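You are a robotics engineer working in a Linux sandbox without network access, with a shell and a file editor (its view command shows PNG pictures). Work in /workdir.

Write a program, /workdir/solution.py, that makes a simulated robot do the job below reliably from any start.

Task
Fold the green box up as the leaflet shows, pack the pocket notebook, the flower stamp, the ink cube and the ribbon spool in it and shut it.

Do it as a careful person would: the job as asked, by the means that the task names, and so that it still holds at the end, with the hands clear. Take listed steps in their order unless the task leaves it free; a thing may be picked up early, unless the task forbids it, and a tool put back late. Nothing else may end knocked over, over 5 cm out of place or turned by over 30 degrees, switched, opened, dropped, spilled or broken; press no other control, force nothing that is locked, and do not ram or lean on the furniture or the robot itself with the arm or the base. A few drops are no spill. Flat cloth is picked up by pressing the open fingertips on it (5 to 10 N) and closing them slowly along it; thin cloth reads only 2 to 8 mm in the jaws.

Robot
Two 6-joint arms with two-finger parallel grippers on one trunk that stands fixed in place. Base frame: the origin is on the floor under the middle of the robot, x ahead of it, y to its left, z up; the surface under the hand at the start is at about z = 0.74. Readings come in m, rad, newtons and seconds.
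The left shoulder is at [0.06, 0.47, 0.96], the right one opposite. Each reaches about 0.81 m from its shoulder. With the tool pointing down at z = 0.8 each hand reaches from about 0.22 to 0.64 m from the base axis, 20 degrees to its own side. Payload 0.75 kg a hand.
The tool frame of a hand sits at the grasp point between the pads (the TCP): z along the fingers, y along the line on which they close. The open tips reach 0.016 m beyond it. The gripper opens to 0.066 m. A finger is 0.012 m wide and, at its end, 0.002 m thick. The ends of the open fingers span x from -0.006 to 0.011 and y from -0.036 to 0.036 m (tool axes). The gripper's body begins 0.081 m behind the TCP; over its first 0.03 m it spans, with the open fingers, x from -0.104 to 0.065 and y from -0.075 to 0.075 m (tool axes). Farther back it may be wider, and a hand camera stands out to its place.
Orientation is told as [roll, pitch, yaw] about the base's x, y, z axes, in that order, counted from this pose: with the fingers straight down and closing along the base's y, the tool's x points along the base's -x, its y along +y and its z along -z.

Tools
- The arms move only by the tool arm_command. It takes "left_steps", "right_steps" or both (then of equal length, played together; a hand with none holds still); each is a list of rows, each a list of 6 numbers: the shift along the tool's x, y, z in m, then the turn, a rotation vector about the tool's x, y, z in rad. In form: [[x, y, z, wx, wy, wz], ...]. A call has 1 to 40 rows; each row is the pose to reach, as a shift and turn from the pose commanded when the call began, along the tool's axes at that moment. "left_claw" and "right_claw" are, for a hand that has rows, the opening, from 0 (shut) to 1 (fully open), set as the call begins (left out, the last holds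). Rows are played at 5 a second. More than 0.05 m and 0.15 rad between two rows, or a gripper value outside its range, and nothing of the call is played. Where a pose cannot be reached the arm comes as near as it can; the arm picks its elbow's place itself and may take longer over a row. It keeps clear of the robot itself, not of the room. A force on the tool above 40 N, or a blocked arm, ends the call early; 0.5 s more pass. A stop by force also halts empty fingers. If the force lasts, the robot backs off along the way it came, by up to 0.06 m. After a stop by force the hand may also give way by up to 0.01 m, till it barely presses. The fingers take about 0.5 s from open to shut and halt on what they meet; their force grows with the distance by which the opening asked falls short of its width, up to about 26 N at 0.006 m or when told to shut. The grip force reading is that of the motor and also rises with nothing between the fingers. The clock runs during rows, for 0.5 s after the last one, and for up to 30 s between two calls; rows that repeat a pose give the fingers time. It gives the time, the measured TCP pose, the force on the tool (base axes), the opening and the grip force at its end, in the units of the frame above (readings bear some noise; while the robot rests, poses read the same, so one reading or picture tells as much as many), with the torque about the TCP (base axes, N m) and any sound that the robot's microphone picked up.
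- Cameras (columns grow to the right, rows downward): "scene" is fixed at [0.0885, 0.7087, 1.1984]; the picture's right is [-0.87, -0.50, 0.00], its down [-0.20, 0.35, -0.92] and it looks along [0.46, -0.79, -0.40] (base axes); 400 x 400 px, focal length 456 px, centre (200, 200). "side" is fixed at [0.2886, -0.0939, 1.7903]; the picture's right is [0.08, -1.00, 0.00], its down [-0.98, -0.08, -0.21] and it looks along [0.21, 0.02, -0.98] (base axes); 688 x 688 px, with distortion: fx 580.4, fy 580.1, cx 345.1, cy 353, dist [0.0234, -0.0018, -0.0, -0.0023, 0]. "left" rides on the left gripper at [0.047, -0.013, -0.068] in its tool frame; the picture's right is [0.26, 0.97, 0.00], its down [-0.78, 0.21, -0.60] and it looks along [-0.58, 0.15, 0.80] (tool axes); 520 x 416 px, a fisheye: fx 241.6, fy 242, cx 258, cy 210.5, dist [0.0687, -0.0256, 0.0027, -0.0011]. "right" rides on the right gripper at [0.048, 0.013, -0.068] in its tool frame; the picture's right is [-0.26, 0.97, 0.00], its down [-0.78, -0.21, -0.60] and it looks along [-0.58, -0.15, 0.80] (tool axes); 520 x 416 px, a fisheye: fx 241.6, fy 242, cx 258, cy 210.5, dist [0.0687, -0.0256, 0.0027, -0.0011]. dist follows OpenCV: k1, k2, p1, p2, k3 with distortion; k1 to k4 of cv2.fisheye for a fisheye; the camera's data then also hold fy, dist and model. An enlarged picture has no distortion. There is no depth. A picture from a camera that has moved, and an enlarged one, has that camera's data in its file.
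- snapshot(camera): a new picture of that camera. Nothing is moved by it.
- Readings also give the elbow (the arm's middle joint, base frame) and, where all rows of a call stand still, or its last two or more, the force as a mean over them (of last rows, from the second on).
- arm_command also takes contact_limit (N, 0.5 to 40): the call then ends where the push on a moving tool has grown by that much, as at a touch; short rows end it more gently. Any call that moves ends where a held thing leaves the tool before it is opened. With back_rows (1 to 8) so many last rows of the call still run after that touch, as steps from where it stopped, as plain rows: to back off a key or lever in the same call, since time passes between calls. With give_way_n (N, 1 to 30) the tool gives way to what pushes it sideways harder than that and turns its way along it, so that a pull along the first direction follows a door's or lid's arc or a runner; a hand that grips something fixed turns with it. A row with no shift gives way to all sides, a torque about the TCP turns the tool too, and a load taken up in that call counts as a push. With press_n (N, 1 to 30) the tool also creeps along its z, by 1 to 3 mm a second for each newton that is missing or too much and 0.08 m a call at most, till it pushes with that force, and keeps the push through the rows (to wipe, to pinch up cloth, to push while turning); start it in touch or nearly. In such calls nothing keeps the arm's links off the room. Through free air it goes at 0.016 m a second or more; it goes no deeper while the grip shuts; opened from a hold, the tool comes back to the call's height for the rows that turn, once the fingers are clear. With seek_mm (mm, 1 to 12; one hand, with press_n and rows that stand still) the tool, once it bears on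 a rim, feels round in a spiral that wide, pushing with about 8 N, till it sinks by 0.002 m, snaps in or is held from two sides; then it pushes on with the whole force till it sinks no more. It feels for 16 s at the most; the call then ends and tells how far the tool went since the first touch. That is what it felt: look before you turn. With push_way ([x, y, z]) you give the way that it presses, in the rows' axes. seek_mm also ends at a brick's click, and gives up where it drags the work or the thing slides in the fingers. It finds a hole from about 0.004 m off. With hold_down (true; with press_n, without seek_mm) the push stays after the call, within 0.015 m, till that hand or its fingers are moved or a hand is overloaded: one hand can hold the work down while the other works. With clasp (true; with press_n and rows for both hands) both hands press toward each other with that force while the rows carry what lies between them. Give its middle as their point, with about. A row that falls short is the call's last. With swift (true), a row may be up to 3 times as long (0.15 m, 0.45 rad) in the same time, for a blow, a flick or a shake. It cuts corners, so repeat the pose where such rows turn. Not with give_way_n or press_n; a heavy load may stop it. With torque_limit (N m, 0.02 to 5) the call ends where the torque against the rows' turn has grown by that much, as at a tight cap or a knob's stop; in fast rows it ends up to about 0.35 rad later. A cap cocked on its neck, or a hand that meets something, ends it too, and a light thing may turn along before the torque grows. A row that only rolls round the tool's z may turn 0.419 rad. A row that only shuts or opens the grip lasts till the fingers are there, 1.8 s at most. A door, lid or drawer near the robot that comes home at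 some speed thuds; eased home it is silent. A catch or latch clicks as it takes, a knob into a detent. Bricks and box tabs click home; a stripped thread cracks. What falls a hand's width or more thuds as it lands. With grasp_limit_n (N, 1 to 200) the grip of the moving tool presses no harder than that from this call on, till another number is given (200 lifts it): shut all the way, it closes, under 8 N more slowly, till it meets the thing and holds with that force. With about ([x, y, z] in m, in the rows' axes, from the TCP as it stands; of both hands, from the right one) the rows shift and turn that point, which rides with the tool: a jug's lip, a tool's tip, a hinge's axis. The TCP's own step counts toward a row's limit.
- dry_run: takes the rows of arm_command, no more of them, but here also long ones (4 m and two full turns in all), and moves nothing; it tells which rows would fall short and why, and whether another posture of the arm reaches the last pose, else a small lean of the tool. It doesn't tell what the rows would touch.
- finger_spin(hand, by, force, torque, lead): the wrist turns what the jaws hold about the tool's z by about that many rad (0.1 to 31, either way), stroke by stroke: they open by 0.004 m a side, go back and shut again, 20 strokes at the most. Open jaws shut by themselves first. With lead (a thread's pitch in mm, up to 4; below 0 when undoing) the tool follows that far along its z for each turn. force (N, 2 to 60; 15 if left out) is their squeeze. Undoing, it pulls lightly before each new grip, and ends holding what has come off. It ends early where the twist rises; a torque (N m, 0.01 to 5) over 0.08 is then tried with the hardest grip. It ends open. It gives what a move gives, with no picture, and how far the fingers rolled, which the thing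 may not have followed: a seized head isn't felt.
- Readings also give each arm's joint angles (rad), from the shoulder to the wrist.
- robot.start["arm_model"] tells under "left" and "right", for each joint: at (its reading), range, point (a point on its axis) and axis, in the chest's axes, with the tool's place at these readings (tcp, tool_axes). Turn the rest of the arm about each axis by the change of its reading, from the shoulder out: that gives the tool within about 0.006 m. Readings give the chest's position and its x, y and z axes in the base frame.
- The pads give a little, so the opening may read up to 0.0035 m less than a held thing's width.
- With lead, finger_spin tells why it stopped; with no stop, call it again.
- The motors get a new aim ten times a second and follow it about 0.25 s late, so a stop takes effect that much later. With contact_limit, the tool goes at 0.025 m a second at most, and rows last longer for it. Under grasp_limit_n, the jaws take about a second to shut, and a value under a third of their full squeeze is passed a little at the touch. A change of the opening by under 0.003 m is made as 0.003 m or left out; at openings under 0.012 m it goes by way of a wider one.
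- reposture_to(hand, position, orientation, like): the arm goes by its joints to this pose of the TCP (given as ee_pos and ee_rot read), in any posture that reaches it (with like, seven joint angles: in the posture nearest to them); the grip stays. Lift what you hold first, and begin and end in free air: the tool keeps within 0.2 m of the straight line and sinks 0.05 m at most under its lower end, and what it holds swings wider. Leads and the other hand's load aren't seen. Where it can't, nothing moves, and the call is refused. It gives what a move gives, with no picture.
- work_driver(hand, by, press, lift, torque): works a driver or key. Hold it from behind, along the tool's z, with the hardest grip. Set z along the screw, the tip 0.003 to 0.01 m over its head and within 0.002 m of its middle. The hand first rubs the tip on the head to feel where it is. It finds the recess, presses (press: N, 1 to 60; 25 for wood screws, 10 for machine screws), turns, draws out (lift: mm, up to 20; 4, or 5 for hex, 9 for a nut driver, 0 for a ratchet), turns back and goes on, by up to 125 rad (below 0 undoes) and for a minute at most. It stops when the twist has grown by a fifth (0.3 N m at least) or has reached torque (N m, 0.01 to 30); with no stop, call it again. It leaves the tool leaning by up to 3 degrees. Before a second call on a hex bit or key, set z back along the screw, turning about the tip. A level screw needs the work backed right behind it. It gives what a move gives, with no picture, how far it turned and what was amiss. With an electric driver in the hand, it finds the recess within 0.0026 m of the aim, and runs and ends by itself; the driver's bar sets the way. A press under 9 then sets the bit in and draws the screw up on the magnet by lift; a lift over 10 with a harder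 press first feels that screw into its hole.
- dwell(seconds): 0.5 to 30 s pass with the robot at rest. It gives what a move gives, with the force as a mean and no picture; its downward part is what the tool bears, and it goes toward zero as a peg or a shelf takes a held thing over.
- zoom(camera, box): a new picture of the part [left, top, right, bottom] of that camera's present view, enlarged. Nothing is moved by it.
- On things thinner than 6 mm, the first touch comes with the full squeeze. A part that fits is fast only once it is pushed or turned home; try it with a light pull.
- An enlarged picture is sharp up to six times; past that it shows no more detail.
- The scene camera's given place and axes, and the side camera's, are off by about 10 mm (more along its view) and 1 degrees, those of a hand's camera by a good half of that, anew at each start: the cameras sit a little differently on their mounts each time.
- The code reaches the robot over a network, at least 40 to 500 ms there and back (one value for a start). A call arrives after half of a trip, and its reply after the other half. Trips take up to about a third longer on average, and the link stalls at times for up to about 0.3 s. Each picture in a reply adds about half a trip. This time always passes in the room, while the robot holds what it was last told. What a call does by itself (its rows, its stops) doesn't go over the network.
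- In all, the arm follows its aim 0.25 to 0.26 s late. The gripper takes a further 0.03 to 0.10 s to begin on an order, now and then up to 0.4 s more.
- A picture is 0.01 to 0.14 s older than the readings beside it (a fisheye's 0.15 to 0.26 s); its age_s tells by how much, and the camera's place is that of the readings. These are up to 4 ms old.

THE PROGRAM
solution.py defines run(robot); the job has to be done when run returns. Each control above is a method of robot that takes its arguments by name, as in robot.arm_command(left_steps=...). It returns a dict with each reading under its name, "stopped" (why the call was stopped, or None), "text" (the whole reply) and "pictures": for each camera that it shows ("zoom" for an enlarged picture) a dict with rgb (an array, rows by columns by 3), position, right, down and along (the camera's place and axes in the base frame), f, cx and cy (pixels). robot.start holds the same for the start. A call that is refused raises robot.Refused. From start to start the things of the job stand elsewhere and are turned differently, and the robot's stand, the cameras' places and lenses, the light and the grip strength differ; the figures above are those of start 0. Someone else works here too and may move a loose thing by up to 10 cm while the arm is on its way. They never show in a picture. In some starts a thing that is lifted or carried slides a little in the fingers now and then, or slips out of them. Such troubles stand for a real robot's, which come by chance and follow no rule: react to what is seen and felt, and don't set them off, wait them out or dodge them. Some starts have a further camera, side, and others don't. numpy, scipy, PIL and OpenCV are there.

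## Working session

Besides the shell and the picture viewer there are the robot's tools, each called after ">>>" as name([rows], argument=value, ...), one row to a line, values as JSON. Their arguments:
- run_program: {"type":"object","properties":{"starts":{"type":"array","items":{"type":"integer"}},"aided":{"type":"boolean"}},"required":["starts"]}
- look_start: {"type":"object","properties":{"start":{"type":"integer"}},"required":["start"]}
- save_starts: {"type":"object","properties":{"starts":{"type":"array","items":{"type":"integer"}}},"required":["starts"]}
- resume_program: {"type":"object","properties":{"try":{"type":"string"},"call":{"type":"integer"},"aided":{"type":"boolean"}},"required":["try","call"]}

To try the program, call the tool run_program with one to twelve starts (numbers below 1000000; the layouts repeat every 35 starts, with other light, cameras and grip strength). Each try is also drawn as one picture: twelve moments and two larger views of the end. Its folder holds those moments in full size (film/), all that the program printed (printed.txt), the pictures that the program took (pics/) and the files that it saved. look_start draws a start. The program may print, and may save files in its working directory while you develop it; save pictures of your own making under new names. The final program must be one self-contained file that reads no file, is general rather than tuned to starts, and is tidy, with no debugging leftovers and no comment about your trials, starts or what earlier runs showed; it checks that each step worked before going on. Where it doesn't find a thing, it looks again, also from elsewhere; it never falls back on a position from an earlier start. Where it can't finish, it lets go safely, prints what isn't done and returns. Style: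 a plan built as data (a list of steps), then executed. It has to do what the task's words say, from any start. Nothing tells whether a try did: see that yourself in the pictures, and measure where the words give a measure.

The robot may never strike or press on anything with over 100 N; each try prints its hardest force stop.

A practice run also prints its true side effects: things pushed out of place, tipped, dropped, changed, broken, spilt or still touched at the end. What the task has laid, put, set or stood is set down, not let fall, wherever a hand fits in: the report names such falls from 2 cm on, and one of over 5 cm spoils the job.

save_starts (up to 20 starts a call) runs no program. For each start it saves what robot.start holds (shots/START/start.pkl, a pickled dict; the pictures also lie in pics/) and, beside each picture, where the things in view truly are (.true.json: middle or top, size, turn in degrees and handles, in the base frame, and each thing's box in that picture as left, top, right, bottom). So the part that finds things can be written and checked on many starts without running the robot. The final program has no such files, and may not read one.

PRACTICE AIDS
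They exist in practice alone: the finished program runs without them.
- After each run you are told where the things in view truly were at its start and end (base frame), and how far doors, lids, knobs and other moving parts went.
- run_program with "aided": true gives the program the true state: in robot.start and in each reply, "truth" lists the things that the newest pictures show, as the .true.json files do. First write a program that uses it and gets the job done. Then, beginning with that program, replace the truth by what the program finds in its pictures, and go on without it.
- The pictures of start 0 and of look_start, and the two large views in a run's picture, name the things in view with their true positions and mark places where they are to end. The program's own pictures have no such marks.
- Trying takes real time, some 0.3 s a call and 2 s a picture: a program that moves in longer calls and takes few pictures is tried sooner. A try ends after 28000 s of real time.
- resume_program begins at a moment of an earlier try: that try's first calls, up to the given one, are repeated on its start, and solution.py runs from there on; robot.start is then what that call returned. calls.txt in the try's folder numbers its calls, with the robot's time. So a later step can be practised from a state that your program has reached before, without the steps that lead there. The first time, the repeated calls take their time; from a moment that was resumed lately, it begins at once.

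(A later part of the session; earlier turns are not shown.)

```bash
cd /workdir; cat src/f_fold.py
```

```text
# ---------------------------------------------------------------- folding

CREASE_MOMENT = 1.28  # N mm for each mm of a yielding crease
KEPT = 0.6            # the share of a fold that the card keeps once it has been held there
DOUBLE_WALL = 11.5    # the most that the jaws read on the rolled front wall
FRONT = [*FRONT_WALLS, "left front ear", "right front ear", "base"]
HOLDING = {"base": [(x, y) for x in (-40, 0, 40) for y in (-55, 0, 55)],
           "lid": [(x, y) for x in (-45, -20, 20, 45) for y in (15, 45, 75)]}


def resting(T):
    """The pose lifted so that the lowest corner of the fingertips is where their middle was."""
    return raised(T, T[2, 3] - carry(T, SHUT_FINGERS)[:, 2].min())


class Folder(Watcher):
    """Folds the panels."""

    def __init__(self, robot):
        super().__init__(robot)
        self.aims, self.last_sense = {}, {}

    def approach(self, hand, T, width):
        self.travel(hand, T, width)
        self.anchor(hand)

    def press(self, hand, T, force):
        self.move(hand, T, step=2, push=-3 * Z)
        self.stay(hand, 3, push=-0.6 * force * Z)
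        self.stay(hand, 3, push=-force * Z)

    def let_up(self, hand, height=75):
        self.ease(hand, hand.at(hand.goal), hold=2)
        self.move(hand, raised(hand.at(hand.goal), height), step=20)

    def holds(self, hand, panel, spots, boxes, other):
        """The ways to press on one of the spots of a lying panel: from above it, down on it."""
        def path(hand, spot, lean, spin, bearing):
            T = resting(leaning(hand, carry(self.box.pressed().panel(panel), [*spot, CARD / 2]), lean, spin, bearing))
            return [raised(T, 75), T]

        return self.choices([hand], path, 0, [panel], lambda spot, lean, spin, bearing: 0.004 * lean, boxes, other=other,
                            spot=spots, lean=(10, 20, 30, 40), spin=range(0, 360, 45), bearing=(-30, 0, 30))

    def hold_down(self, hold, check=True):
        hand = self.choose([hold]).hand
        above, down = hand.at(hold.postures)
        self.approach(hand, above, 0)
        if check:
            self.check_box(hand)
        self.move(hand, raised(down, 5), step=20)
        self.settle(hand, 2, 2)
        self.press(hand, down, 16)

    def with_holder(self, work, panel, spots, boxes):
        """Picks one of the ways to work, and lets the other hand press on a panel clear of it."""
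        pairs = []
        for hand in {self.other(way.hand) for way in work}:
            ways = [way for way in work if way.hand is not hand][:30]
            with suppress(Trouble):
                holds = self.holds(hand, panel, spots, boxes, False)[:400]
                holder = hand.balls(np.array([hold.postures[1] for hold in holds])[:, None], 0)
                for way in ways:
                    if pairs and way.score + holds[0].score <= max(pair[0] for pair in pairs):
                        break
                    gaps = ball_gap(holder, way.hand.balls(way.postures, 14)).min(-1)
                    scores = way.score + np.array([hold.score for hold in holds]) + 2 * np.minimum(gaps / 25 - 1, 0)
                    i = np.argmax(np.where(gaps > 3, scores, -99))
                    if gaps[i] > 3:
                        pairs.append((scores[i], way, holds[i], gaps[i]))
        if not pairs:
            raise Trouble("the two hands do not fit together at the box")
        _, way, hold, gap = max(pairs, key=lambda pair: pair[0])
        self.worst = min(self.worst, gap / 25)
        self.park(self.choose([way]).hand)
        self.hold_down(hold)
        return way

    def pinch(self, hand, grip, length, angle, dip):
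        """Presses one fingertip down behind a crease, closes the other on the panel's edge and rolls it up."""
        def at(roll, width, up=CARD / 2):
            return grip(-7, up + 0.02 * max(roll, 0), roll, width)

        span = length * cos(angle)
        dip = -1 if angle > 4 else dip
        self.move(hand, at(dip, span + 12, 7), width=span + 12)
        self.settle(hand)
        self.press(hand, at(dip, span + 12), 25)
        inward = unit(grip(-1, 0)[:3, 3] - grip(0, 0)[:3, 3])
        self.stay(hand, 4, width=span - 10, grasp_limit_n=10, push=4 * inward - 25 * Z)
        held = np.clip(hand.width, span - 3, span + 7)
        self.move(hand, *[at(roll, held - 0.05 * roll)
                          for roll in (*np.linspace(dip, 1, 7)[1:], 2, 3.5, 5, 6.5, 8, *range(10, 35, 2))])
        last = 46 if self.gripping(hand, span - 5, OPEN) else 34
        self.move(hand, at(last, held - 2.3), swing=2, push=2 * inward - 20 * Z, hold=8)
        self.ease(hand, at(last, held - 2.3, 4), hold=2)
        self.move(hand, at(last, held - 2.3, 18), at(last - 6, held, 30), width=span + 15, step=8)

    def start_fold(self, name):
        """Brings a flat panel off the table; returns the hand and its way of gripping."""
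        def path(hand, along, lean, flip):
            grip = jaws(self.box.pressed().crease(name), along, lean, flip)
            return [grip(-9, 80, 0, 58), *[grip(-9, 1.5, roll, 58) for roll in (-3, 20, 46)], grip(0, 32), grip(-14, 29, 26)]

        panels = [name, "inner wall"] if name == "wall top" else [name]
        length = LENGTH[name] + sum(LENGTH[n] - 2.8 for n in panels[1:])
        spots = full_height(name, (-30, -15, 0, 15, 30, 40)) if len(panels) == 1 else (-15, 0, 15)
        way = self.choose(self.choices(self.hands, path, 50, [*panels, PANELS[name].parent, "base"],
                                       lambda along, lean, flip: 0.012 * abs(lean) + 0.001 * abs(along), other=False,
                                       along=spots, lean=LEANS, flip=(0, 1)))
        hand = way.hand
        if inset(self.table, carry(self.box.crease(name), [way.options["along"], length, 0])) < 12:
            raise Trouble(f"the {name} hangs over the table's edge")
        self.park(self.other(hand))
        self.approach(hand, way.postures[0], OPEN)
        self.check_box(hand)
        for dip in (-2.4, -3, -1.6, -3.6, None):
            angle = sum(self.box.angle[n] for n in panels)
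            if angle > 15:
                return hand, way.options
            if dip is None:
                raise Trouble(f"the {name} does not come off the table")
            grip = jaws(self.box.pressed().crease(name), **way.options)
            self.pinch(hand, grip, length, max(angle, 0), dip)
            self.move(hand, grip(-9, 70, 0, 58), width=OPEN, swing=7)
            self.box.angle[panels[-1]] = 25
            self.check_fingertip(hand, grip, name, panels[-1])

    def check_fingertip(self, hand, grip, name, folded):
        """Reads a pinched crease. If the card hangs on the fingertip, sets it down and pulls the finger out of it."""
        before = self.box
        with suppress(Trouble):
            self.read_box(self.box_views([hand]), [folded], 30)
            if self.box.crease(name)[2, 3] < before.crease(name)[2, 3] + 25:
                return
        self.box, panel = before, "lid" if "lid" in name else "base"
        self.move(hand, grip(-7, 2, 3, OPEN), step=8)
        hold = min(self.holds(self.other(hand), panel, HOLDING[panel], None, True),
                   key=lambda hold: np.linalg.norm((hold.hand.at(hold.postures[1]) - hand.at())[:3, 3]) / 150 - hold.score)
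        self.hold_down(hold, check=False)
        self.move(hand, grip(-7, 30, 3, OPEN), step=3)
        self.move(hand, grip(-7, 70, 0, OPEN))
        self.let_up(hold.hand)
        raise Trouble("the card clung to a fingertip")

    def stand_up(self, name):
        """Gets a panel's edge off the table, closes the jaws on it, which stands it up, and leans it inward."""
        hand, options = self.start_fold(name)
        grip, length, angle = jaws(self.box.pressed().crease(name), **options), LENGTH[name], self.box.angle[name]
        span, rise = length * cos(angle), length * sin(angle)
        height = min(length - rise + 2, length - 8)

        def at(lean):
            return grip(height * cos(lean), height * sin(lean), lean - 90)

        self.move(hand, grip(-6, 12, -2, span + 18), width=span + 18)
        self.move(hand, grip(-2, 2.5, -2, span + 10), step=5)
        self.settle(hand)
        self.stay(hand, 2, width=span + 10, push=-3 * Z)
        self.stay(hand, 4, width=0, grasp_limit_n=15)
        self.move(hand, *[grip((length - rise / sin(t) / 2) * cos(t), length * sin(t) - rise + 2)
                          for t in np.linspace(angle, 90, 12)], hold=2)
        self.move(hand, *map(at, np.linspace(90, 114, 4)), width=0, grasp_limit_n=200, push=-3 * Z, hold=25)
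        self.ease(hand, *map(at, np.linspace(114, 88, 4)))
        self.move(hand, grip(-3, height, 0, 30), width=30, hold=2)
        self.box.angle[name] = 65
        self.move(hand, grip(-3, 85, 0, 30), step=20)

    def overfold(self, name, goal):
        """Which way and how far to push a panel for it to rest at goal, allowing for what the last push gave."""
        short, sense = goal - self.box.angle[name], self.last_sense.pop(name, 0)
        if sense and abs(short) < 16:
            self.aims[name, sense] = min(self.aims[name, sense] + short * (1.4 if sense > 0 else 1), 168)
        sense = 1 if short > 0 else -1
        return sense, self.aims.setdefault((name, sense), goal / KEPT + 1 if sense > 0 else goal + 2)

    def sweep(self, name, goal, at, out, back, width, cost, **options):
        """Pushes a panel along the poses at(hand, angle, face) and holds it there, so that it comes to rest at goal."""
        crease, start = self.box.pressed().crease(name), self.box.angle[name]
        sense, over = self.overfold(name, goal)
        holder = "lid" if "lid" in name else "base"

        def path(hand, **mix):
            first = at(hand, start - 16 * sense, -sense, **mix)
            return [raised(first, 60), first, *[at(hand, angle, -sense, **mix) for angle in np.linspace(start, over, 4)[1:]]]

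        ways = self.choices(self.hands, path, width(over), [name, PANELS[name].parent], cost, other=False, **options)
        way = self.with_holder(ways, holder, HOLDING[holder], [self.box, self.box.folded({name: over})])
        hand = way.hand

        def poses(angles):
            return [at(hand, angle, -sense, **way.options) for angle in angles]

        self.approach(hand, way.postures[0], width(start - 16 * sense))
        self.move(hand, *poses([start - 16 * sense]), step=15)
        self.settle(hand, 2, 2)
        load = CREASE_MOMENT * BREADTH[name] / out * (sense > 0)
        angles = np.linspace(start, over, int(abs(over - start) / 6) + 2)
        for stretch in filter(len, [angles[angles < 0], *np.array_split(angles[angles >= 0], 4)]):
            normal = (crease @ turn(0, stretch[-1]))[:3, 2]
            self.move(hand, *poses(stretch), width=width(stretch[0]), swing=7, push=load * normal)
            if self.correct(hand, 0.5, normal) > 14:
                raise Trouble(f"the {name} is stuck")
        self.settle(hand, 4, 0.8, normal)
        self.wait(10)
        self.ease(hand, *poses(np.linspace(over, goal - sense * back, 10)), swing=7)
        self.box.angle[name], self.last_sense[name] = goal, sense
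        self.let_up(hand, 60)
        self.let_up(self.other(hand))

    def lay_over(self, name, goal):
        """Over-folds a standing panel with the shut fingertips, or pushes it back if it leans in too far."""
        crease, out = self.box.pressed().crease(name), LENGTH[name] - 10

        def at(hand, angle, face, along, lean, spin):
            return touching(crease @ turn(0, angle), name, along, out, leaning(hand, crease[:3, 3], lean, spin), face)

        self.sweep(name, goal, at, out, -28 if goal > self.box.angle[name] else 10, lambda angle: 0,
                   lambda along, lean, spin: 0.006 * lean + 0.002 * abs(along),
                   along=full_height(name, (-40, -20, 0, 20, 40)), lean=(0, 10, 20, 30), spin=range(0, 360, 45))
        self.box.angle.update({ear: min(self.box.angle[ear], -42) for ear in CARRIED[name][1:] if self.box.angle[ear] < 20})

    def turn_ear(self, name, goal):
        """Turns an ear in between the jaws, pushing low on it and down so that its side keeps its angle."""
        crease, out = self.box.crease(name), LENGTH[name] - 8

        def width(angle):
            return 36 if angle < 0 else 10

        def at(hand, angle, face, lean, flip):
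            push = (crease @ turn(0, np.clip(angle, 0, 135)))[:3, 2]
            late = np.clip((angle - 70) / 70, 0, 1)
            down = unit(leaning(hand, crease[:3, 3], lean, 0)[:3, 2] + 0.2 * late * push)
            x = unit(np.cross(push, down))
            axes = np.stack([x, np.cross(down, x), down], 1)
            place = carry(crease @ turn(0, angle), [-(3 + 4 * late) * np.sign(crease[2, 0]), out, face * CARD / 2])
            return pose(place - face * axes[:, 1] * width(angle) / 2, axes) @ turn(2, 180 * flip)

        self.sweep(name, goal, at, out, 4, width, lambda lean, flip: 0.02 * lean, lean=(0, 5, 10, 15, 20), flip=(0, 1))

    def lift_front(self):
        self.let_up(self.start_fold("wall top")[0], 20)

    def front_point(self, name, out, wall, top=0, inner=0):
        """A point on the outer face of a front panel, out from and above the front crease."""
        box = self.box.folded({"front wall": wall, "wall top": top, "inner wall": inner})
        return carry(inverse(box.crease("front wall")) @ box.panel(name), [0, out, -CARD / 2])[1:]

    def front_way(self, keys, spots, lean=LEANS, flip=(0, 1)):
        def path(hand, **mix):
            return [T for stretch in keys(**mix) for T, _ in (stretch[0], stretch[-1])]

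        ways = self.choices(self.hands, path, 40, FRONT, lambda lean, flip: 0.008 * abs(lean), other=False, lean=lean, flip=flip)
        way = self.with_holder(ways, "base", [(x, y) for x in spots for y in (45, 62)], [self.box])
        return way.hand, keys(**way.options)

    def outer_finger(self, lean, flip, along=0):
        grip = jaws(self.box.crease("front wall"), along, lean, flip)
        return lambda point, roll, width: (grip(*(point - width * np.array([cos(roll), sin(roll)])), roll, width), width)

    def raise_front(self):
        """Lifts the front wall with the outer finger and bends its upper part in over the ears."""
        top, inner = self.box.angle["wall top"] + 9, self.box.angle["inner wall"] + 18

        def keys(lean, flip):
            at = self.outer_finger(lean, flip)
            under = [at(np.array(point), -45, 50) for point in ((112, 70), (112, 6), (112, 3), (92, 3))]
            rise = [at(self.front_point("inner wall", 36, wall, top, inner), -45, 50) for wall in np.linspace(0, 90, 12)]
            over = [at(self.front_point("inner wall", 34, wall, 18, bend), -45 + 0.3 * (bend - inner), 50)
                    for wall, bend in zip((89, 84, 79, 76, 75, 75, 75, 75), np.linspace(inner, 104, 8))]
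            return under, rise[:4], rise[4:8], rise[8:], over[:4], over[4:]

        hand, (under, *stretches) = self.front_way(keys, (-30, 0, 30))
        under = [T for T, _ in under]
        self.approach(hand, under[0], 50)
        self.move(hand, under[1], step=15)
        self.settle(hand)
        self.move(hand, *under[2:], step=5)
        for stretch in stretches:
            self.move(hand, *[T for T, _ in stretch])
            self.correct(hand)
        self.settle(hand)
        self.wait(10)
        self.ease(hand, *[T for T, _ in stretches[-1][::-1]], raised(stretches[-2][0][0], 15))
        self.move(hand, hand.at(hand.goal) @ shift(0, 0, -45), step=15)
        self.box.angle.update({"front wall": 50, "wall top": 7, "inner wall": 60})
        self.let_up(self.other(hand))

    def roll_front(self):
        """Backs the front wall near one end with one finger, rolls the inner wall down with the other and locks it."""
        wall, end = self.box.angle["front wall"], -self.box.side()

        def keys(lean, flip):
            at = self.outer_finger(lean, flip, 45 * end)
            first = self.front_point("front wall", 38, wall - 10)
            come = [at(first + back, -45, OPEN) for back in (45, 0)]
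            rise = [at(self.front_point("front wall", 38 - 4 * share, wall + share * (90 - wall)), -45 - 17 * share, OPEN)
                    for share in np.linspace(0, 1, 6)]
            down = [at(self.front_point("front wall", 30, 90), -56, width) for width in (66, 60, 54)]
            for way, top, height in ((160, 8, 30), (180, 12, 30), (200, 16, 29), (215, 18, 27), (230, 18, 24),
                                     (245, 25, 21), (255, 50, 19)):
                back = self.front_point("front wall", height, 90)
                span = back - self.front_point("inner wall", 33, 90, top, way - 90 - top)
                down.append(at(back, np.degrees(np.arctan2(span[1], span[0])), np.hypot(*span)))
            return come, rise, down + [at(self.front_point("front wall", 19, 90), 0, 9)]

        hand, (come, rise, down) = self.front_way(keys, [-36 * end], lean=[15 * end], flip=[int(end > 0)])
        inward = -self.box.crease("front wall")[:3, 1]
        self.approach(hand, come[0][0], OPEN)
        self.move(hand, come[1][0])
        self.settle(hand)
        self.move(hand, *[T for T, _ in rise], push=7 * inward, hold=2)
        self.box.angle["front wall"], self.clicks = 90, 0
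        for (T, _), (_, width) in zip(down[1:], down):
            self.move(hand, T, width=width, step=4, swing=3, hold=1, grasp_limit_n=200,
                      push=(2 + 5 * np.clip(width / 20 - 1, 0, 1)) * inward - 6 * (width < 46) * Z)
        self.stay(hand, 7, width=0, push=-12 * Z)
        self.seat_inner_wall(hand, down[-1][0])
        self.box.angle.update({"wall top": 76, "inner wall": 104, "left front ear": 90, "right front ear": 90})
        self.let_up(self.other(hand))
        self.lock_front(hand, end)

    def seat_inner_wall(self, hand, clamped):
        """Where the tabs catch on the floor, rolls the shut jaws outward, so that the inner one draws them up."""
        axis = self.box.crease("front wall")[:3, 0]
        for roll in (-6, -12, -18, -24, 0):
            if roll and self.gripping(hand, 5, DOUBLE_WALL):
                continue
            rolled = pose(clamped[:3, 3], Rotation.from_rotvec(np.radians(roll) * axis).as_matrix() @ clamped[:3, :3])
            self.move(hand, rolled, push=(5 if roll else -12) * Z, hold=3)
        self.wait(4)
        if not self.gripping(hand, 5, DOUBLE_WALL + 1):
            raise Trouble("the inner wall does not come down")

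    def lock_front(self, clamp, end):
        """Presses on the clamped wall's top with the flank of the other hand's finger till the tabs click home."""
        self.stay(clamp, 6, width=0, grasp_limit_n=7, push=-4 * Z)
        hand, crease = self.other(clamp), self.box.crease("front wall")
        crease = crease @ shift(0, (inverse(crease) @ clamp.at())[1, 3], 0)

        def path(hand, along, lean, swing, flip):
            T = crease @ shift(along, 2.8, 49.5) @ turn(2, swing) @ turn(0, lean) @ turn(0, 180) @ turn(2, 180 * flip)
            return [raised(T, 60), T]

        way = self.choose(self.choices([hand], path, 0, FRONT, lambda along, lean, swing, flip: 0.02 * (65 - lean), room=12,
                                       along=-end * np.array([25, 35, 45]), lean=(60, 65), swing=(-10, 0, 10), flip=(0, 1)))
        above, down = path(hand, **way.options)
        self.approach(hand, above, 0)
        self.move(hand, raised(down, 12))
        self.settle(hand)
        self.move(hand, down, step=2, push=-3 * Z)
        for force in (10, 18, 25, 29, 31, 33):
            self.stay(hand, 4, push=-force * Z)
            if self.clicks >= 2 and force > 26 or np.linalg.norm(hand.force) > 33:
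                break
        self.wait(3)
        self.stay(clamp, 3, width=0, grasp_limit_n=200, push=-8 * Z)
        self.ease(hand, down, hold=2)
        self.move(hand, down @ shift(0, 0, -22), raised(down @ shift(0, 0, -22), 50), step=8)
        self.ease(clamp, clamp.at(clamp.goal), width=24, hold=3)
        self.let_up(clamp)
```

```bash
cd /workdir; cat src/g_lid.py src/i_run.py
```

```text
# ---------------------------------------------------------------- the lid

Hold = namedtuple("Hold", "hand wall above down")
WALLS = ["front wall", "left side", "right side"]


class Closer(Folder):
    """Raises and shuts the lid."""

    def lid_hands(self):
        """The hand on the side of the lid and the other one."""
        return self.hands[::self.box.side()]

    def lid_ways(self, hand, boxes, name, out, first=None):
        """The ways to push the lid through the states of the boxes, with the fingertips so far out on a panel."""
        def path(hand, along, lean, swing, spin):
            axes = self.box.place @ turn(2, swing) @ turn(0, -lean) @ DOWN @ turn(2, spin)
            return ([pose(carry(self.box.place, [along, *first]), axes[:3, :3])] if first else []) + [
                touching(box.panel(name), name, along, out, axes) for box in boxes]

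        return self.choices([hand], path, 0, ["lid", "lid flap"],
                            lambda along, lean, swing, spin: 0.005 * abs(swing) + 0.004 * abs(along),
                            stages=boxes[:1] * bool(first) + boxes, other=False, room=15,
                            along=(-25, 0, 25), lean=(40, 48), swing=range(-45, 46, 15), spin=range(0, 360, 45))

    def wall_hold(self, hand, boxes, walls, clear_of):
        """The best way for a hand to clamp one of the standing walls, clear of the other hand's postures."""
        def path(hand, wall, along, lean, flip):
            T = jaws(self.box.crease(wall), along, lean, flip)(-3 * (wall in FRONT), 28)
            return [T @ shift(0, 0, -55), T]

        found = []
        for name in walls:
            with suppress(Trouble):
                found += self.choices([hand], path, 24, FRONT if name in FRONT else [name],
                                      lambda wall, along, lean, flip: 0.005 * abs(lean) + 0.001 * abs(along), boxes,
                                      other=False, room=15, wall=[name], along=range(-60, 61, 10),
                                      lean=(-50, -40, -30, -15, 0, 15, 30, 40, 50), flip=(0, 1))
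        others = self.other(hand).balls(clear_of, 0)
        gaps = [ball_gap(hand.balls(hold.postures[:, None], 24), others).min() for hold in found]
        found = [hold._replace(score=min(hold.score, gap / 20)) for hold, gap in zip(found, gaps) if gap > 3]
        if not found:
            raise Trouble("no hand can hold the box")
        hold = self.choose(sorted(found, key=lambda hold: -hold.score))
        return Hold(hand, hold.options["wall"], *hand.at(hold.postures))

    def take_hold(self, hold):
        """Clamps a wall; the front wall only lightly, since a hard grip eases its tabs out."""
        self.park(self.other(hold.hand))
        self.approach(hold.hand, hold.above, 24)
        self.check_box(hold.hand)
        self.move(hold.hand, hold.down)
        self.settle(hold.hand)
        self.stay(hold.hand, 6, width=0, grasp_limit_n=11 if hold.wall in FRONT else 200)
        if not self.gripping(hold.hand, 0.8, 13):
            raise Trouble("the jaws missed the wall")

    def drop_hold(self, hold):
        self.ease(hold.hand, hold.down, width=24, hold=2, grasp_limit_n=200)
        self.move(hold.hand, hold.above)

    def raise_back(self):
        """Lifts the box by its front wall to get under the lid, then pushes the back wall and the lid up."""
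        hand, holder = self.lid_hands()
        folds = [(12, 3), (20, 6), (30, 10), (45, 15), (60, 15), (75, 15), (90, 15)]
        boxes = [self.box.folded({"back wall": wall, "lid": lid}) for wall, lid in folds]
        last = "lid" if self.box.angle["lid flap"] > 45 else "lid flap"
        way = self.choose(self.lid_ways(hand, boxes, last, LENGTH[last] - 23, (CREASE[last][1, 3] + LENGTH[last] - 16, 18)))
        hold = self.wall_hold(holder, boxes[-1:], ["front wall"], way.postures)
        under, *sweep = hand.at(way.postures)
        behind = pose(50 * self.box.place[:3, 1])
        self.take_hold(hold)
        self.move(holder, raised(hold.down, 75))
        self.approach(hand, raised(behind @ under, 90), 0)
        self.move(hand, behind @ under, under)
        self.move_both({holder: [hold.down], hand: [sweep[0]]}, {holder: -5 * Z}, step=6)
        self.move(hand, *sweep[1:])
        self.wait(10)
        self.move(hand, *sweep[-2:2:-1], behind @ sweep[3])
        self.box.angle.update({"back wall": 43, "lid": 2})
        self.drop_hold(hold)

    def lay_back(self):
        """Presses the raised lid back on the table, where its wings and flap can be folded."""
        hand, holder = self.lid_hands()
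        boxes = [self.box.folded({name: share * self.box.angle[name] for name in LID}) for share in np.linspace(1, 0, 6)]

        def path(hand, along, lean, spin):
            axes = leaning(hand, carry(self.box.place, [along, 200, 0]), lean, spin)
            poses = [touching(box.panel("lid"), "lid", along, 70, axes, 1) for box in boxes]
            return [raised(poses[0], 50), *poses]

        way = self.choose(self.choices([hand], path, 0, LID, lambda along, lean, spin: 0.01 * abs(lean) + 0.003 * abs(along),
                                       stages=boxes[:1] + boxes, other=False, room=15,
                                       along=(-25, 0, 25), lean=(-10, 0, 10, 20), spin=range(0, 360, 45)))
        hold = self.wall_hold(holder, boxes[:1], ["front wall"], way.postures)
        above, *down = hand.at(way.postures)
        self.take_hold(hold)
        self.stay(holder, 2, push=-6 * Z)
        self.approach(hand, above, 0)
        self.move(hand, *down, step=8)
        self.press(hand, down[-1], 8)
        self.wait(10)
        self.box.angle.update(boxes[-1].angle)
        self.let_up(hand)
        self.drop_hold(hold)

    def lid_at(self, hand, angle):
        """The pose straight below the hand in which it holds the lid at an angle."""
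        T = hand.at(hand.goal)
        panel = self.box.folded({"back wall": 90, "lid": angle}).panel("lid")
        fingers = carry(inverse(panel) @ T, SHUT_FINGERS)
        return raised(T, (-CARD / 2 - fingers[fingers[:, 1] < LENGTH["lid"], 2].max()) / panel[2, 2])

    def lower_lid(self, hand, angle, force):
        """Takes the lid down in short stretches and makes sure that it follows."""
        start = self.box.angle["lid"]
        hand.trim = np.zeros(6)
        for self.box.angle["lid"] in np.linspace(start, angle, int(abs(angle - start) / 6) + 2)[1:]:
            self.move(hand, self.lid_at(hand, self.box.angle["lid"]), step=4, push=-force * Z)
            if self.miss(hand)[2] < -13:
                raise Trouble("the lid catches on a wall")
        self.keep_still(hand)

    def tuck_flap(self, hand, holder):
        """Pushes the flap in past the front wall while the lid comes down on it."""
        lid = self.box.angle["lid"]
        boxes = [self.box.folded({"lid": lid + more, "lid flap": 90}) for more in (0, 8)]

        def flap_end(box):
            return carry(inverse(box.place) @ box.panel("lid flap"), [0, LENGTH["lid flap"], -CARD / 2])

        height = flap_end(boxes[0])[2] + 13

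        def path(hand, lean, swing, spin):
            axes = self.box.place @ turn(2, swing) @ turn(0, lean) @ DOWN @ turn(2, spin)
            return [pose(carry(self.box.place, [0, y, height + up]), axes[:3, :3])
                    for y, up in ((-125, 22), (-98, 0), (-71, 0), (-69, -12))]

        way = self.choose(self.choices([holder], path, 0, [*FRONT, "lid", "lid flap"],
                                       lambda lean, swing, spin: 0.005 * abs(swing), room=15, lean=(50, 60),
                                       swing=(-40, -20, 0, 20, 40), spin=range(0, 360, 45)))
        away, before, pushed, low = holder.at(way.postures)
        inward = self.box.place[:3, 1]
        self.approach(holder, away, 0)
        self.move(holder, before)
        self.settle(holder)
        self.move(holder, pushed, step=3, push=4 * inward)
        self.settle(holder)
        self.move_both({hand: [self.lid_at(hand, lid + 8)], holder: [low]}, {hand: -2 * Z}, step=2, hold=2)
        self.ease(holder, before, away)

    def shut_lid(self):
        """Swings the lid over while the other hand holds the box, tucks the flap in and presses the lid home."""
        hand, holder = self.lid_hands()
        wall, lid = self.box.angle["back wall"], self.box.angle["lid"]
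        end = max(48, lid + 12)
        folds = [(wall - 12, lid), (wall, lid), ((wall + 90) / 2, lid + 5), (90, lid + 10), (90, (lid + 10 + end) / 2), (90, end)]
        boxes = [self.box.folded({"back wall": wall, "lid": lid}) for wall, lid in folds]
        way = self.choose(self.lid_ways(hand, boxes, "lid", 115))
        hold = self.wall_hold(holder, boxes[-1:], WALLS, way.postures)
        sweep = hand.at(way.postures)
        self.take_hold(hold)
        self.stay(holder, 2, push=-6 * Z)
        self.approach(hand, sweep[0], 0)
        self.move(hand, *sweep[1:])
        self.keep_still(hand)
        self.box.angle.update(boxes[-1].angle)
        self.drop_hold(hold)
        self.park(holder)
        self.lower_lid(hand, 70, 1.5)
        self.look(["lid", "lid flap"], [holder])
        self.tuck_flap(hand, holder)
        self.box.angle.update({"lid": 80, "lid flap": 100})
        self.park(holder)
        self.lower_lid(hand, 90, 6)
        self.press(hand, self.lid_at(hand, 90), 16)
        self.wait(10)
        self.box.angle.update({"lid": 90, "lid flap": 90})
        self.let_up(hand, 100)
        self.wait(10)


# ---------------------------------------------------------------- the plan

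Step = namedtuple("Step", "title action arguments watch done")
FAIR, GOOD, TRIES = 0.35, 0.55, 5


def stands(name, low, high=180):
    return lambda work: low <= work.box.angle[name] <= high


def locked(work):
    angle = work.box.angle
    return 83 <= angle["front wall"] <= 97 and angle["wall top"] + angle["inner wall"] > 165


def shut(work):
    angle = work.box.angle
    return angle["back wall"] + angle["lid"] > 174 and angle["lid"] > 82


def crease_steps(name, goal, low, high):
    return [Step(f"lift the {name}", "stand_up", [name], [name], stands(name, 45)),
            Step(f"fold the {name}", "lay_over", [name, goal], CARRIED[name], stands(name, low, high))]


def ear_step(side, end, goal, high):
    name = f"{side} {end} ear"
    return Step(f"turn in the {name}", "turn_ear", [name, goal], [f"{side} side", name], stands(name, 72, high))


PLAN = [
    Step("find the box and the things", "survey", [], None, lambda work: work.calibrated),
    Step("slide the blank to the middle", "centre", [], None, lambda work: work.near(next(work.stations()))),
    *crease_steps("left side", 94, 88, 101),
    *crease_steps("right side", 94, 88, 101),
    *[ear_step(side, end, goal, high) for end, goal, high in (("front", 85, 97), ("back", 87, 100)) for side in ("left", "right")],
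    Step("lift the front wall", "lift_front", [], FRONT_WALLS,
         lambda work: sum(work.box.angle[name] for name in FRONT_WALLS) > 15),
    Step("raise the front wall", "raise_front", [], FRONT_WALLS, stands("front wall", 35)),
    Step("lock the inner wall", "roll_front", [], FRONT_WALLS, locked),
    Step("fold the back wall up", "raise_back", [], LID, stands("back wall", 28)),
    Step("lay the lid back on the table", "lay_back", [], LID, lambda work: sum(map(work.box.angle.get, LID)) < 8),
    *crease_steps("left lid wing", 93, 90.5, 98),
    *crease_steps("right lid wing", 93, 90.5, 98),
    *crease_steps("lid flap", 82, 76, 86),
    Step("raise the lid again", "raise_back", [], LID, stands("back wall", 28)),
    *[Step(f"pack the {name}", "pack", [name], [], lambda work, name=name: work.in_box(name)) for name in THINGS],
    Step("shut the lid", "shut_lid", [], LID, shut),
]


class Rehearsal(Packer):
    """Goes through a step in thought, to learn how well it fits and which things lie in its way."""

    def __init__(self, work, ignored=()):
        vars(self).update(copy.deepcopy({name: value for name, value in vars(work).items() if name not in ("robot", "cameras")}))
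        self.worst, self.ignored, self.brushed = 1.0, set(ignored), set()
        for hand in self.hands:
            hand.goal = hand.read = self.rest(hand)

    def rate(self, action, arguments):
        try:
            getattr(self, action)(*arguments)
        except Trouble:
            self.worst = -1.0
        return self

    def assume(self, place):
        """Takes the box, with what is in it, to be at a place."""
        motion = place @ inverse(self.box.place)
        self.things.update({name: motion @ self.things[name] for name in filter(self.in_box, self.things)})
        self.box.place = place
        self.brush_past([self.box], self.ignored)

    def play(self, postures, pushes=None, widths=None, **options):
        for hand, q in postures.items():
            balls = hand.balls(np.array(q), max(hand.width, (widths or {}).get(hand, 0)))
            self.brushed |= {name for name in self.ignored if block_gap(thing_block(name, self.things[name]), *balls).min() < 12}
            hand.goal = hand.read = q[-1]
            hand.width = (widths or {}).get(hand, hand.width)

    def in_the_way(self, name):
        self.brushed.add(name)

    def skip(self, *arguments, **options):
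        return 0

    call = anchor = look = read_box = box_views = check_box = see_thing = skip

    @staticmethod
    def gripping(hand, low, high):
        return True


class Worker(Packer):
    """Carries the plan out."""

    def stations(self):
        """Places for the box on the table and clear of the leaflet; the handiest come first."""
        side = self.box.side()
        spots = itertools.product(range(335, 490, 25), range(-140, 50, 30), (0, -12, 12))
        for x, y, yaw in sorted(spots, key=lambda s: abs(s[0] - 412) / 15 + abs(s[1] + 78) / 25 + abs(s[2]) / 5):
            place = shift(x, side * y, self.box.place[2, 3]) @ turn(2, 90 + side * (yaw - 90))
            if inset(self.table, carry(place, OUTLINE["base"])).min() > 5 and self.leaflet_gap(self.box.moved(place)) > 25:
                yield place

    def near(self, place):
        return np.abs(apart(self.box.place, place) / np.repeat([15, 0.09], 3)).max() < 1

    def loose(self):
        return [name for name in self.things if not self.in_box(name)]

    def clear(self, names):
        for name in sorted(names, key=lambda name: -abs(self.things[name][1, 3])):
            self.put_aside(name)

    def bring(self, place):
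        """Slides the box to a place, after putting aside what lies in its way."""
        self.clear(Rehearsal(self, self.loose()).rate("slide", [place]).brushed)
        self.slide(place)
        self.look()

    def centre(self):
        self.seek([name for name in THINGS if name not in self.things])
        self.bring(next(self.stations()))

    def make_room(self, step):
        """Moves the box and the loose things, if need be, till the hands fit well for a step."""
        for _ in range(3):
            best = Rehearsal(self).rate(step.action, step.arguments)
            if best.worst >= FAIR:
                return
            best, others = (best.worst + 0.1, None, ()), set(self.loose()) - set(step.arguments)
            for place in [None, *itertools.islice(self.stations(), 80)]:
                trial = Rehearsal(self, others)
                if place is not None:
                    trial.assume(place)
                trial.rate(step.action, step.arguments)
                if trial.worst > best[0] and (place is None or Rehearsal(self, self.loose()).rate("slide", [place]).worst > -1):
                    best = trial.worst, place, trial.brushed
                if best[0] >= GOOD:
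                    break
            _, place, names = best
            if place is None and not names:
                return
            self.clear(names)
            if place is not None:
                self.bring(place)

    def let_go(self):
        """Sets down what is held, opens the jaws and draws the hands back from the work."""
        for hand in sorted(self.hands, key=lambda hand: np.linalg.norm(hand.push)):
            hand.reset(hand.read, hand.sent)
            if hand.load and hand.width > 20:
                with suppress(Trouble):
                    self.move(hand, raised(hand.at(), TABLE + GRIP_HEIGHT - hand.at()[2, 3]), step=5, contact_limit=8)
            hand.load = None
            for step in (np.eye(4), shift(0, 0, -45)) if hand.at()[2, 3] < TABLE + 190 else ():
                with suppress(Trouble):
                    self.move(hand, hand.at(hand.goal) @ step, width=min(hand.width + 7 * (hand.width > 1), OPEN), hold=2,
                              grasp_limit_n=200)
            with suppress(Trouble):
                self.anchor(hand)
        self.park()

    def perform(self, step):
        """Tries a step till it is done; tells whether it is."""
        troubled = False
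        for tries_left in range(TRIES, -1, -1):
            try:
                if troubled:
                    self.let_go()
                    if self.calibrated:
                        self.look(step.watch or [])
                        self.seek([name for name in THINGS if name not in self.things])
                troubled = False
                if step.done(self) or not tries_left:
                    break
                if step.watch is not None:
                    self.make_room(step)
                getattr(self, step.action)(*step.arguments)
                if step.watch is not None:
                    self.look(step.watch)
            except Trouble as trouble:
                print(f"While trying to {step.title}: {trouble}.")
                troubled = True
        return not troubled and step.done(self)


def run(robot):
    work = Worker(robot)
    undone = list(itertools.dropwhile(work.perform, PLAN))
    with suppress(Trouble):
        work.let_go()
    print("Not done: " + ", ".join(step.title for step in undone) if undone else "The box is folded, packed and shut.")
```

```bash
cd /workdir; cat src/h_pack.py; cat dev/sum.py dev/lk.py dev/sw.py; ls runs | tail -20
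```

```text
# ---------------------------------------------------------------- moving things and the box

GRIP_HEIGHT = 6.0
CREEP = 0.2  # the share of their way by which fingertips slide on card that they drag
INSIDE = np.array([(-77, -64), (77, -64), (77, 75), (-77, 75)], float)


def between(A, B, share, yaw):
    """Level poses on the straight way from A to B, turning by yaw."""
    share = np.asarray(share, float)
    return pose(A[:3, 3] + share[..., None] * (B - A)[:3, 3], about(2, np.radians(heading(A) + share * yaw)))


def outline(name, place):
    return carry(place, np.c_[footprint(name), np.zeros(len(footprint(name)))])


def hull_balls(name, places):
    """Small spheres on the faces of a thing in each of the places."""
    half = THINGS[name].size / 2 - 4
    points = grid(*[np.linspace(-half[i], half[i], int(half[i] / 8) + 2) for i in (0, 1)], 4).reshape(-1, 3)
    if THINGS[name].corners > 4:
        points[:, :2] *= np.minimum(1, half[0] / (np.hypot(*points[:, :2].T) + 1e-9))[:, None]
    return points @ np.swapaxes(places[..., :3, :3], -1, -2) + places[..., None, :3, 3], np.full(len(points), 4.0)


class Packer(Closer):
    """Slides the box, and carries the things."""

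    def in_box(self, name):
        return name in self.things and inset(INSIDE, outline(name, inverse(self.box.place) @ self.things[name])).min() > 0

    def gap_round(self, name, places, but=()):
        """The free room round a thing in each of the places."""
        balls = hull_balls(name, places)
        return np.min([block_gap(block, *balls) for block in self.obstacles() if block.name not in (name, *but)], 0)

    def grips(self, name, goals, release):
        """The ways to take a thing by its sides and to put it at one of the goals, opening by release there."""
        kind, place = THINGS[name], self.things[name]

        def path(hand, goal, side, lean, flip):
            grip = shift(0, 0, GRIP_HEIGHT) @ turn(2, 90) @ turn(1, lean) @ DOWN @ turn(2, 180 * flip)
            ends = place @ turn(2, side) @ grip, goals[goal] @ grip
            return [ends[0] @ shift(0, 0, -95), ends[0], ends[1], ends[1] @ shift(0, 0, -70)]

        ways = []
        for hand in self.hands:
            mixes = [dict(goal=goal, side=side, lean=lean, flip=flip) for goal in range(len(goals))
                     for side in range(0, 360, kind.period) for lean in LEANS for flip in (0, 1)]
            q = hand.solve(np.array([path(hand, **mix) for mix in mixes]))
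            margin = np.minimum(hand.margin(q[:, :2]), hand.margin(q[:, 2:]))
            for i in np.flatnonzero(margin > 0):
                ways.append(Choice(min(margin[i] / 0.2, 1) - 0.012 * abs(mixes[i]["lean"]) - 0.01 * mixes[i]["goal"]
                                   - 0.04 * np.abs(q[i, 1] - q[i, 2]).max(), hand, mixes[i], q[i]))
        found = []
        for way in sorted(ways, key=lambda way: -way.score)[:300]:
            rooms = [self.clearance(way.hand, q, min(kind.size[0] + more, OPEN), [name, "base"], None, False).min()
                     for q, more in ((way.postures[:2], 22), (way.postures[2:], release))]
            if min(rooms) > 0:
                found.append(way._replace(score=way.score + min(min(rooms) / 8 - 1, 0)))
            if found and max(other.score for other in found) >= way.score:
                break
        if not found:
            raise Trouble(f"no grip takes the {name} where it belongs")
        return sorted(found, key=lambda way: -way.score)

    def see_thing(self, hand, name):
        """Looks at a thing from the hand; returns how far it lies from where it was expected."""
        known = self.things[name]
        area = [(known[i, 3] - 170, known[i, 3] + 170) for i in (0, 1)]
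        if self.note_things([self.view(hand.name)], [name], area, 1.0):
            self.seek([name])
            return np.inf
        yaw = wrap(heading(self.things[name]) - heading(known), THINGS[name].period) * (THINGS[name].corners <= 4)
        self.things[name] = pose(self.things[name][:3, 3], known[:3, :3]) @ turn(2, yaw)
        return np.linalg.norm((self.things[name] - known)[:2, 3]) + abs(yaw)

    def carry_way(self, hand, name, grip, start, goal):
        """Level poses for a held thing from start to goal, as low over the table as they can be."""
        heights, found = np.array([14, 36, 62, 90, 125, 160, 195, 230]), []
        corners = [[carry(self.box.place, [side * x, y, 0]) for y in ys]
                   for side in (-1, 1) for x in (120, 165) for ys in ((0,), (120,), (300, 60))]
        for vias, extra in itertools.product([[]] + corners, (0, 360, -360)):
            stops = np.array([start[:3, 3], *vias, goal[:3, 3]])
            gone = np.r_[0, np.linalg.norm(np.diff(stops, axis=0), axis=1).cumsum()]
            yaw = wrap(heading(goal) - heading(start)) + extra
            share = np.linspace(0, 1, int(max(gone[-1] / 20, abs(yaw) / 8)) + 3)
            level = between(start, goal, np.clip(share / 0.8, 0, 1), yaw)
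            level[:, :2, 3] = np.stack([np.interp(share * gone[-1], gone, stops[:, i]) for i in (0, 1)], 1)
            if hand.margin(np.r_[[hand.goal], hand.solve(level @ grip)]) <= 0:
                continue
            poses = pose(heights[:, None] * Z)[:, None] @ level
            q = hand.solve(poses @ grip)
            free = ((self.gap_round(name, poses) > 8) & (hand.margin(q[..., None, :]) > 0)
                    & (self.clearance(hand, q, hand.width, []) > 6))
            free[:2, [0, -1]] |= free[2, [0, -1]]
            lifts = np.pad(free.argmax(0), 2, mode="edge")
            lifts = sliding_window_view(lifts, 5).max(1)
            if free[lifts, np.arange(len(level))].all():
                falls = heights[lifts] + 400 * (inset(self.table, level[:, :3, 3]) < 15)
                found.append((np.maximum(falls, 25).sum(), list(poses[lifts, np.arange(len(level))])))
        if not found:
            raise Trouble(f"no free way for the {name}")
        return min(found, key=lambda way: way[0])[1]

    def set_down(self, hand, T, release):
        """Lowers the load till it rests, lets it go and draws the fingers back."""
        self.move(hand, T, step=3, push=-2 * Z, hold=2)
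        hand.load = None
        self.ease(hand, T, width=min(hand.width + release + 1.5, OPEN), hold=3, grasp_limit_n=200)
        self.move(hand, T @ shift(0, 0, -70), step=8)

    def put(self, name, goals, release):
        """Takes a thing to one of the goals."""
        size = THINGS[name].size
        for _ in range(4):
            way = self.choose(self.grips(name, goals, release))
            hand, known = way.hand, self.things[name]
            self.park(self.other(hand))
            self.approach(hand, way.postures[0], OPEN)
            if self.see_thing(hand, name) < 12:
                break
        else:
            raise Trouble(f"the {name} keeps moving")
        start, goal = self.things[name] @ turn(2, way.options["side"]), goals[way.options["goal"]]
        grip = inverse(known @ turn(2, way.options["side"])) @ hand.at(way.postures[1])
        self.move(hand, start @ grip @ shift(0, 0, -size[2] - 4), width=min(size[0] + 22, OPEN), step=15)
        self.settle(hand)
        self.move(hand, start @ grip, step=4, hold=1)
        if hand.at()[2, 3] - (start @ grip)[2, 3] > size[2] - GRIP_HEIGHT - 5:
            raise Trouble(f"a finger came down on the {name}")
        self.settle(hand, 2, 2)
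        self.stay(hand, 6, width=0, grasp_limit_n=22)
        if not self.gripping(hand, size[0] - 6, size[0] + 4):
            raise Trouble(f"the jaws missed the {name}")
        hand.load = name
        del self.things[name]
        poses = self.carry_way(hand, name, grip, start, goal)
        self.move(hand, *[T @ grip for T in poses], step=20, swing=8)
        if not self.gripping(hand, size[0] - 6, size[0] + 6):
            raise Trouble(f"the {name} slipped out")
        self.settle(hand)
        self.move(hand, raised(goal @ grip, 8), step=8)
        self.settle(hand, 2)
        self.set_down(hand, goal @ grip, release)
        self.things[name] = goal
        self.see_thing(hand, name)

    def pack(self, name):
        slot = THINGS[name].slot
        goals = [self.box.place @ shift(-2 * slot[0, 3] * mirrored, 0, 0) @ slot for mirrored in range(1 + (slot[0, 3] != 0))]
        goals = [goal for goal in goals if self.gap_round(name, goal, ["base"]) > 0]
        if not goals:
            raise Trouble(f"the {name}'s place in the box is taken")
        self.put(name, goals, 7)

    def put_aside(self, name):
        """Takes a thing out of the way, to a free place far out at its side of the table."""
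        side, radius = np.sign(self.things[name][1, 3]), np.linalg.norm(footprint(name), axis=1).max()
        spots = grid(np.arange(240, 600, 20), side * np.arange(320, 600, 20), TABLE).reshape(-1, 3)
        gaps = np.minimum(*[self.gap_round(name, pose(spots) @ turn(2, yaw)) for yaw in (0, 90)])
        costs = np.linalg.norm((spots[:, :2] - (390, 500 * side)) * (0.5, 1), axis=1) - 2 * np.minimum(gaps, 50)
        free = np.flatnonzero((inset(self.table, spots) > radius + 15) & (gaps > 25))
        if not len(free):
            raise Trouble(f"there is no room to put the {name} aside")
        self.put(name, [pose(spots[i]) @ turn(2, yaw) for i in sorted(free, key=costs.item)[:3] for yaw in (0, 90)], 16)

    def drag(self, boxes):
        """Presses a hand on each end of the lying box and takes it through the places of the boxes."""
        first, last = boxes[0].place, boxes[-1].place
        boxes = [*boxes, self.box.moved(between(first, last, 1 + CREEP, wrap(heading(last) - heading(first))))]

        def path(hand, spot, lean, spin):
            poses = [resting(leaning(hand, carry(box.place, [0, spot, CARD / 2]), lean, spin)) for box in boxes]
            return [raised(poses[0], 75), *poses, raised(poses[-1], 75)]

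        def on_table(spots):
            return [y for y in spots if inset(self.table, np.array([carry(box.place, [0, y, 0]) for box in boxes])).min() > 30]

        creep = 1.5 * CREEP * (inverse(first) @ last)[1, 3]
        front = (-160 - min(creep, 0), -100, -50, 0) if self.box.angle["inner wall"] < 3 else (0, 50)
        back = (305 - 45 * (self.box.angle["lid flap"] > 3) - max(creep, 0), 205, 160)
        ways = [self.choices([hand], path, 0, [*FRONT, "lid", "lid flap"],
                             lambda spot, lean, spin: 0.006 * lean + 0.002 * abs(spot - spots[0]),
                             stages=[boxes[0], *boxes, boxes[-1]], other=False,
                             spot=on_table(spots), lean=(10, 20, 30, 40), spin=range(0, 360, 45))[:12]
                for hand, spots in zip(self.lid_hands(), (back, front))]
        pair = max(itertools.product(*ways), key=lambda pair: sum(way.score for way in pair) + min(
            ball_gap(*[way.hand.balls(way.postures, 0) for way in pair]).min() / 15, 3))
        paths = {way.hand: path(self.choose([way]).hand, **way.options) for way in pair}
        self.park()
        for hand, poses in paths.items():
            self.approach(hand, poses[0], 0)
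        self.check_box(hand)
        for hand, poses in paths.items():
            self.move(hand, raised(poses[1], 5), step=20)
            self.press(hand, poses[1], 9)
        self.move_both({hand: poses[2:-1] for hand, poses in paths.items()},
                       {hand: 8 * unit((poses[-2] - poses[1])[:3, 3]) - 9 * Z for hand, poses in paths.items()}, hold=2)
        self.box.place = last
        for hand in paths:
            self.let_up(hand)

    def tow_ways(self, boxes):
        """The ways to clamp a standing wall and to take the box through the places of the boxes."""
        def path(hand, wall, along, lean, flip):
            poses = [jaws(box.crease(wall), along, lean, flip)(-3 * (wall in FRONT), 30) for box in boxes]
            return [poses[0] @ shift(0, 0, -55), *poses, poses[-1] @ shift(0, 0, -55)]

        with suppress(Trouble):
            return self.choices(self.hands, path, 18, FRONT + WALLS,
                                lambda wall, along, lean, flip: 0.008 * abs(lean) + 0.001 * abs(along) + 0.2 * (wall in FRONT),
                                stages=[boxes[0], *boxes, boxes[-1]], other=False, room=12,
                                wall=[name for name in WALLS if 84 < self.box.angle[name] < 102],
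                                along=(-30, 0, 30), lean=(-30, -15, 0, 15, 30), flip=(0, 1))

    def tow(self, way, goal):
        above, down, *along, away = way.hand.at(way.postures)
        self.take_hold(Hold(way.hand, way.options["wall"], above, down))
        self.move(way.hand, *[raised(T, 1.5) for T in along], step=8, swing=2, hold=2)
        self.settle(way.hand, 1, 3)
        self.box.place = goal
        self.drop_hold(Hold(way.hand, way.options["wall"], away, along[-1]))

    def slide(self, goal):
        """Moves the box, with what is in it, along the table."""
        start, packed = self.box.place, list(filter(self.in_box, self.things))
        boxes = [self.box.moved(place) for place in between(start, goal, np.linspace(0, 1, 7), wrap(heading(goal) - heading(start)))]
        gaps = [self.leaflet_gap(box) for box in boxes]
        if min(gaps) < min(gaps[0] - 2, 12):
            raise Trouble("the box would touch the leaflet")
        self.brush_past(boxes, set(self.things) - set(packed))
        inside = {name: self.things.pop(name) for name in packed}
        try:
            ways, lying = self.tow_ways(boxes), self.box.angle["back wall"] < 12
            if ways and (ways[0].score > 0.3 or not lying):
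                self.tow(self.choose(ways), goal)
            elif lying:
                self.drag(boxes)
            else:
                raise Trouble("no hand can tow the box")
        finally:
            self.things.update({name: self.box.place @ inverse(start) @ place for name, place in inside.items()})

    def leaflet_gap(self, box):
        return block_gap(self.leaflet, np.concatenate([carry(box.panel(name), OUTLINE[name]) for name in PANELS]), 0)

    def brush_past(self, boxes, names):
        for name in names:
            balls = hull_balls(name, self.things[name])
            if min(block_gap(block, *balls) for box in boxes for block in box.blocks()) < 14:
                self.in_the_way(name)

    def in_the_way(self, name):
        raise Trouble(f"the {name} is in the way")
import sys,glob,re
for d in sorted(glob.glob(f'/workdir/runs/{int(sys.argv[1]):03d}_start*'),key=lambda d:int(d.split('start')[1])):
    L=open(d+'/log.txt').read().split('\n'); step=''; o=[]; last=''
    for l in L:
        if l.startswith('#'): step=l.split()[0]
        if l.startswith('While'): o.append(step+' '+l.split(': ',1)[1][:48])
        if l.startswith(('GAVE','Trace','Runtime')) or 'Error' in l: o.append(l[:60])
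        if l.startswith('  look'): last=l
    u=[]
    for x in o:
        if u and u[-1][0]==x: u[-1][1]+=1
        else: u.append([x,1])
    print(d.split('_')[-1],step,[l for l in L if l.startswith('end')][-1:],'|',' | '.join(x+(f' x{n}' if n>1 else '') for x,n in u)); print('   ',last[:170])
import sys,glob,re
for d in sorted(glob.glob(f'/workdir/runs/{int(sys.argv[1]):03d}_start*'),key=lambda d:int(d.split('start')[1])):
    log=open(d+'/log.txt').read(); clicks={int(m[1]):m[2].count('click') for m in re.finditer(r'TEXT (\d+) (.*heard.*)',log)}
    stops={int(m[1]) for m in re.finditer(r'TEXT (\d+) .*passed its limit',log)}; o=[]; prev=0
    for l in open(d+'/trace.txt'):
        n=int(l.split()[0])
        if l.split()[2].startswith('lock_front'):
            r=[x for x in re.finditer(r'([lr])(\*?) \[(\S+) (\S+) (\S+)\] m\[(\S+) (\S+) (\S+)\] F\[(\S+) (\S+) (\S+)\] w(\d+)',l) if x[12]=='0']
            if n>prev+12 and o: o.append('\n   ')
            prev=n
            if r and int(r[0][5])<58 or n in stops: r=r[0]; o.append(f'{r[4][1:]},{r[5]}:{r[11]}'+'*'*clicks.get(n,0)+'!'*(n in stops))
    print(d.split('start')[1],' '.join(o))
import sys,glob,re
for d in sorted(glob.glob(f'/workdir/runs/{int(sys.argv[1]):03d}_start*'),key=lambda d:int(d.split('start')[1])):
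    T={int(l.split()[0]):l for l in open(d+'/trace.txt')}; step=None; o=[]
    for l in open(d+'/log.txt'):
        if l.startswith('#'): step=int(l.split()[0][1:])
        m=re.match(r'  way (\d+) (\w) \S+ al=(\S+),le=(\d+),sp=(\d+)$',l.strip('\n'))
        if m and step in eval(sys.argv[2]):
            n=int(m[1]); rows=[]
            for k in range(n+1,n+45):
                if k in T and 'lay_over' in T[k] and 'sweep' in T[k]:
                    r=re.search(m[2]+r'\*? \[(\S+) (\S+) (\S+)\] m\[(\S+) (\S+) (\S+)\] F\[(\S+) (\S+) (\S+)\]',T[k]); rows.append((('*' in T[k]),r))
                if k in T and 'let_up' in T[k]: break
            hold=[r for s,r in rows if not s]
            if hold and hold[0]: r=hold[0]; o.append(f'#{step}{m[2]} {m[4]}/{m[5]} ({r[1]},{r[3]}) m{r[4]},{r[5]} F{r[9]}')
    print(d.split('start')[1],' | '.join(o))
098_start32
099_start0
100_start0
101_start0
102_start0
103_start0
104_start0
105_start0
106_start1
106_start10
106_start14
106_start17
106_start2
106_start23
106_start28
106_start3
106_start32
106_start34
106_start5
106_start8
```

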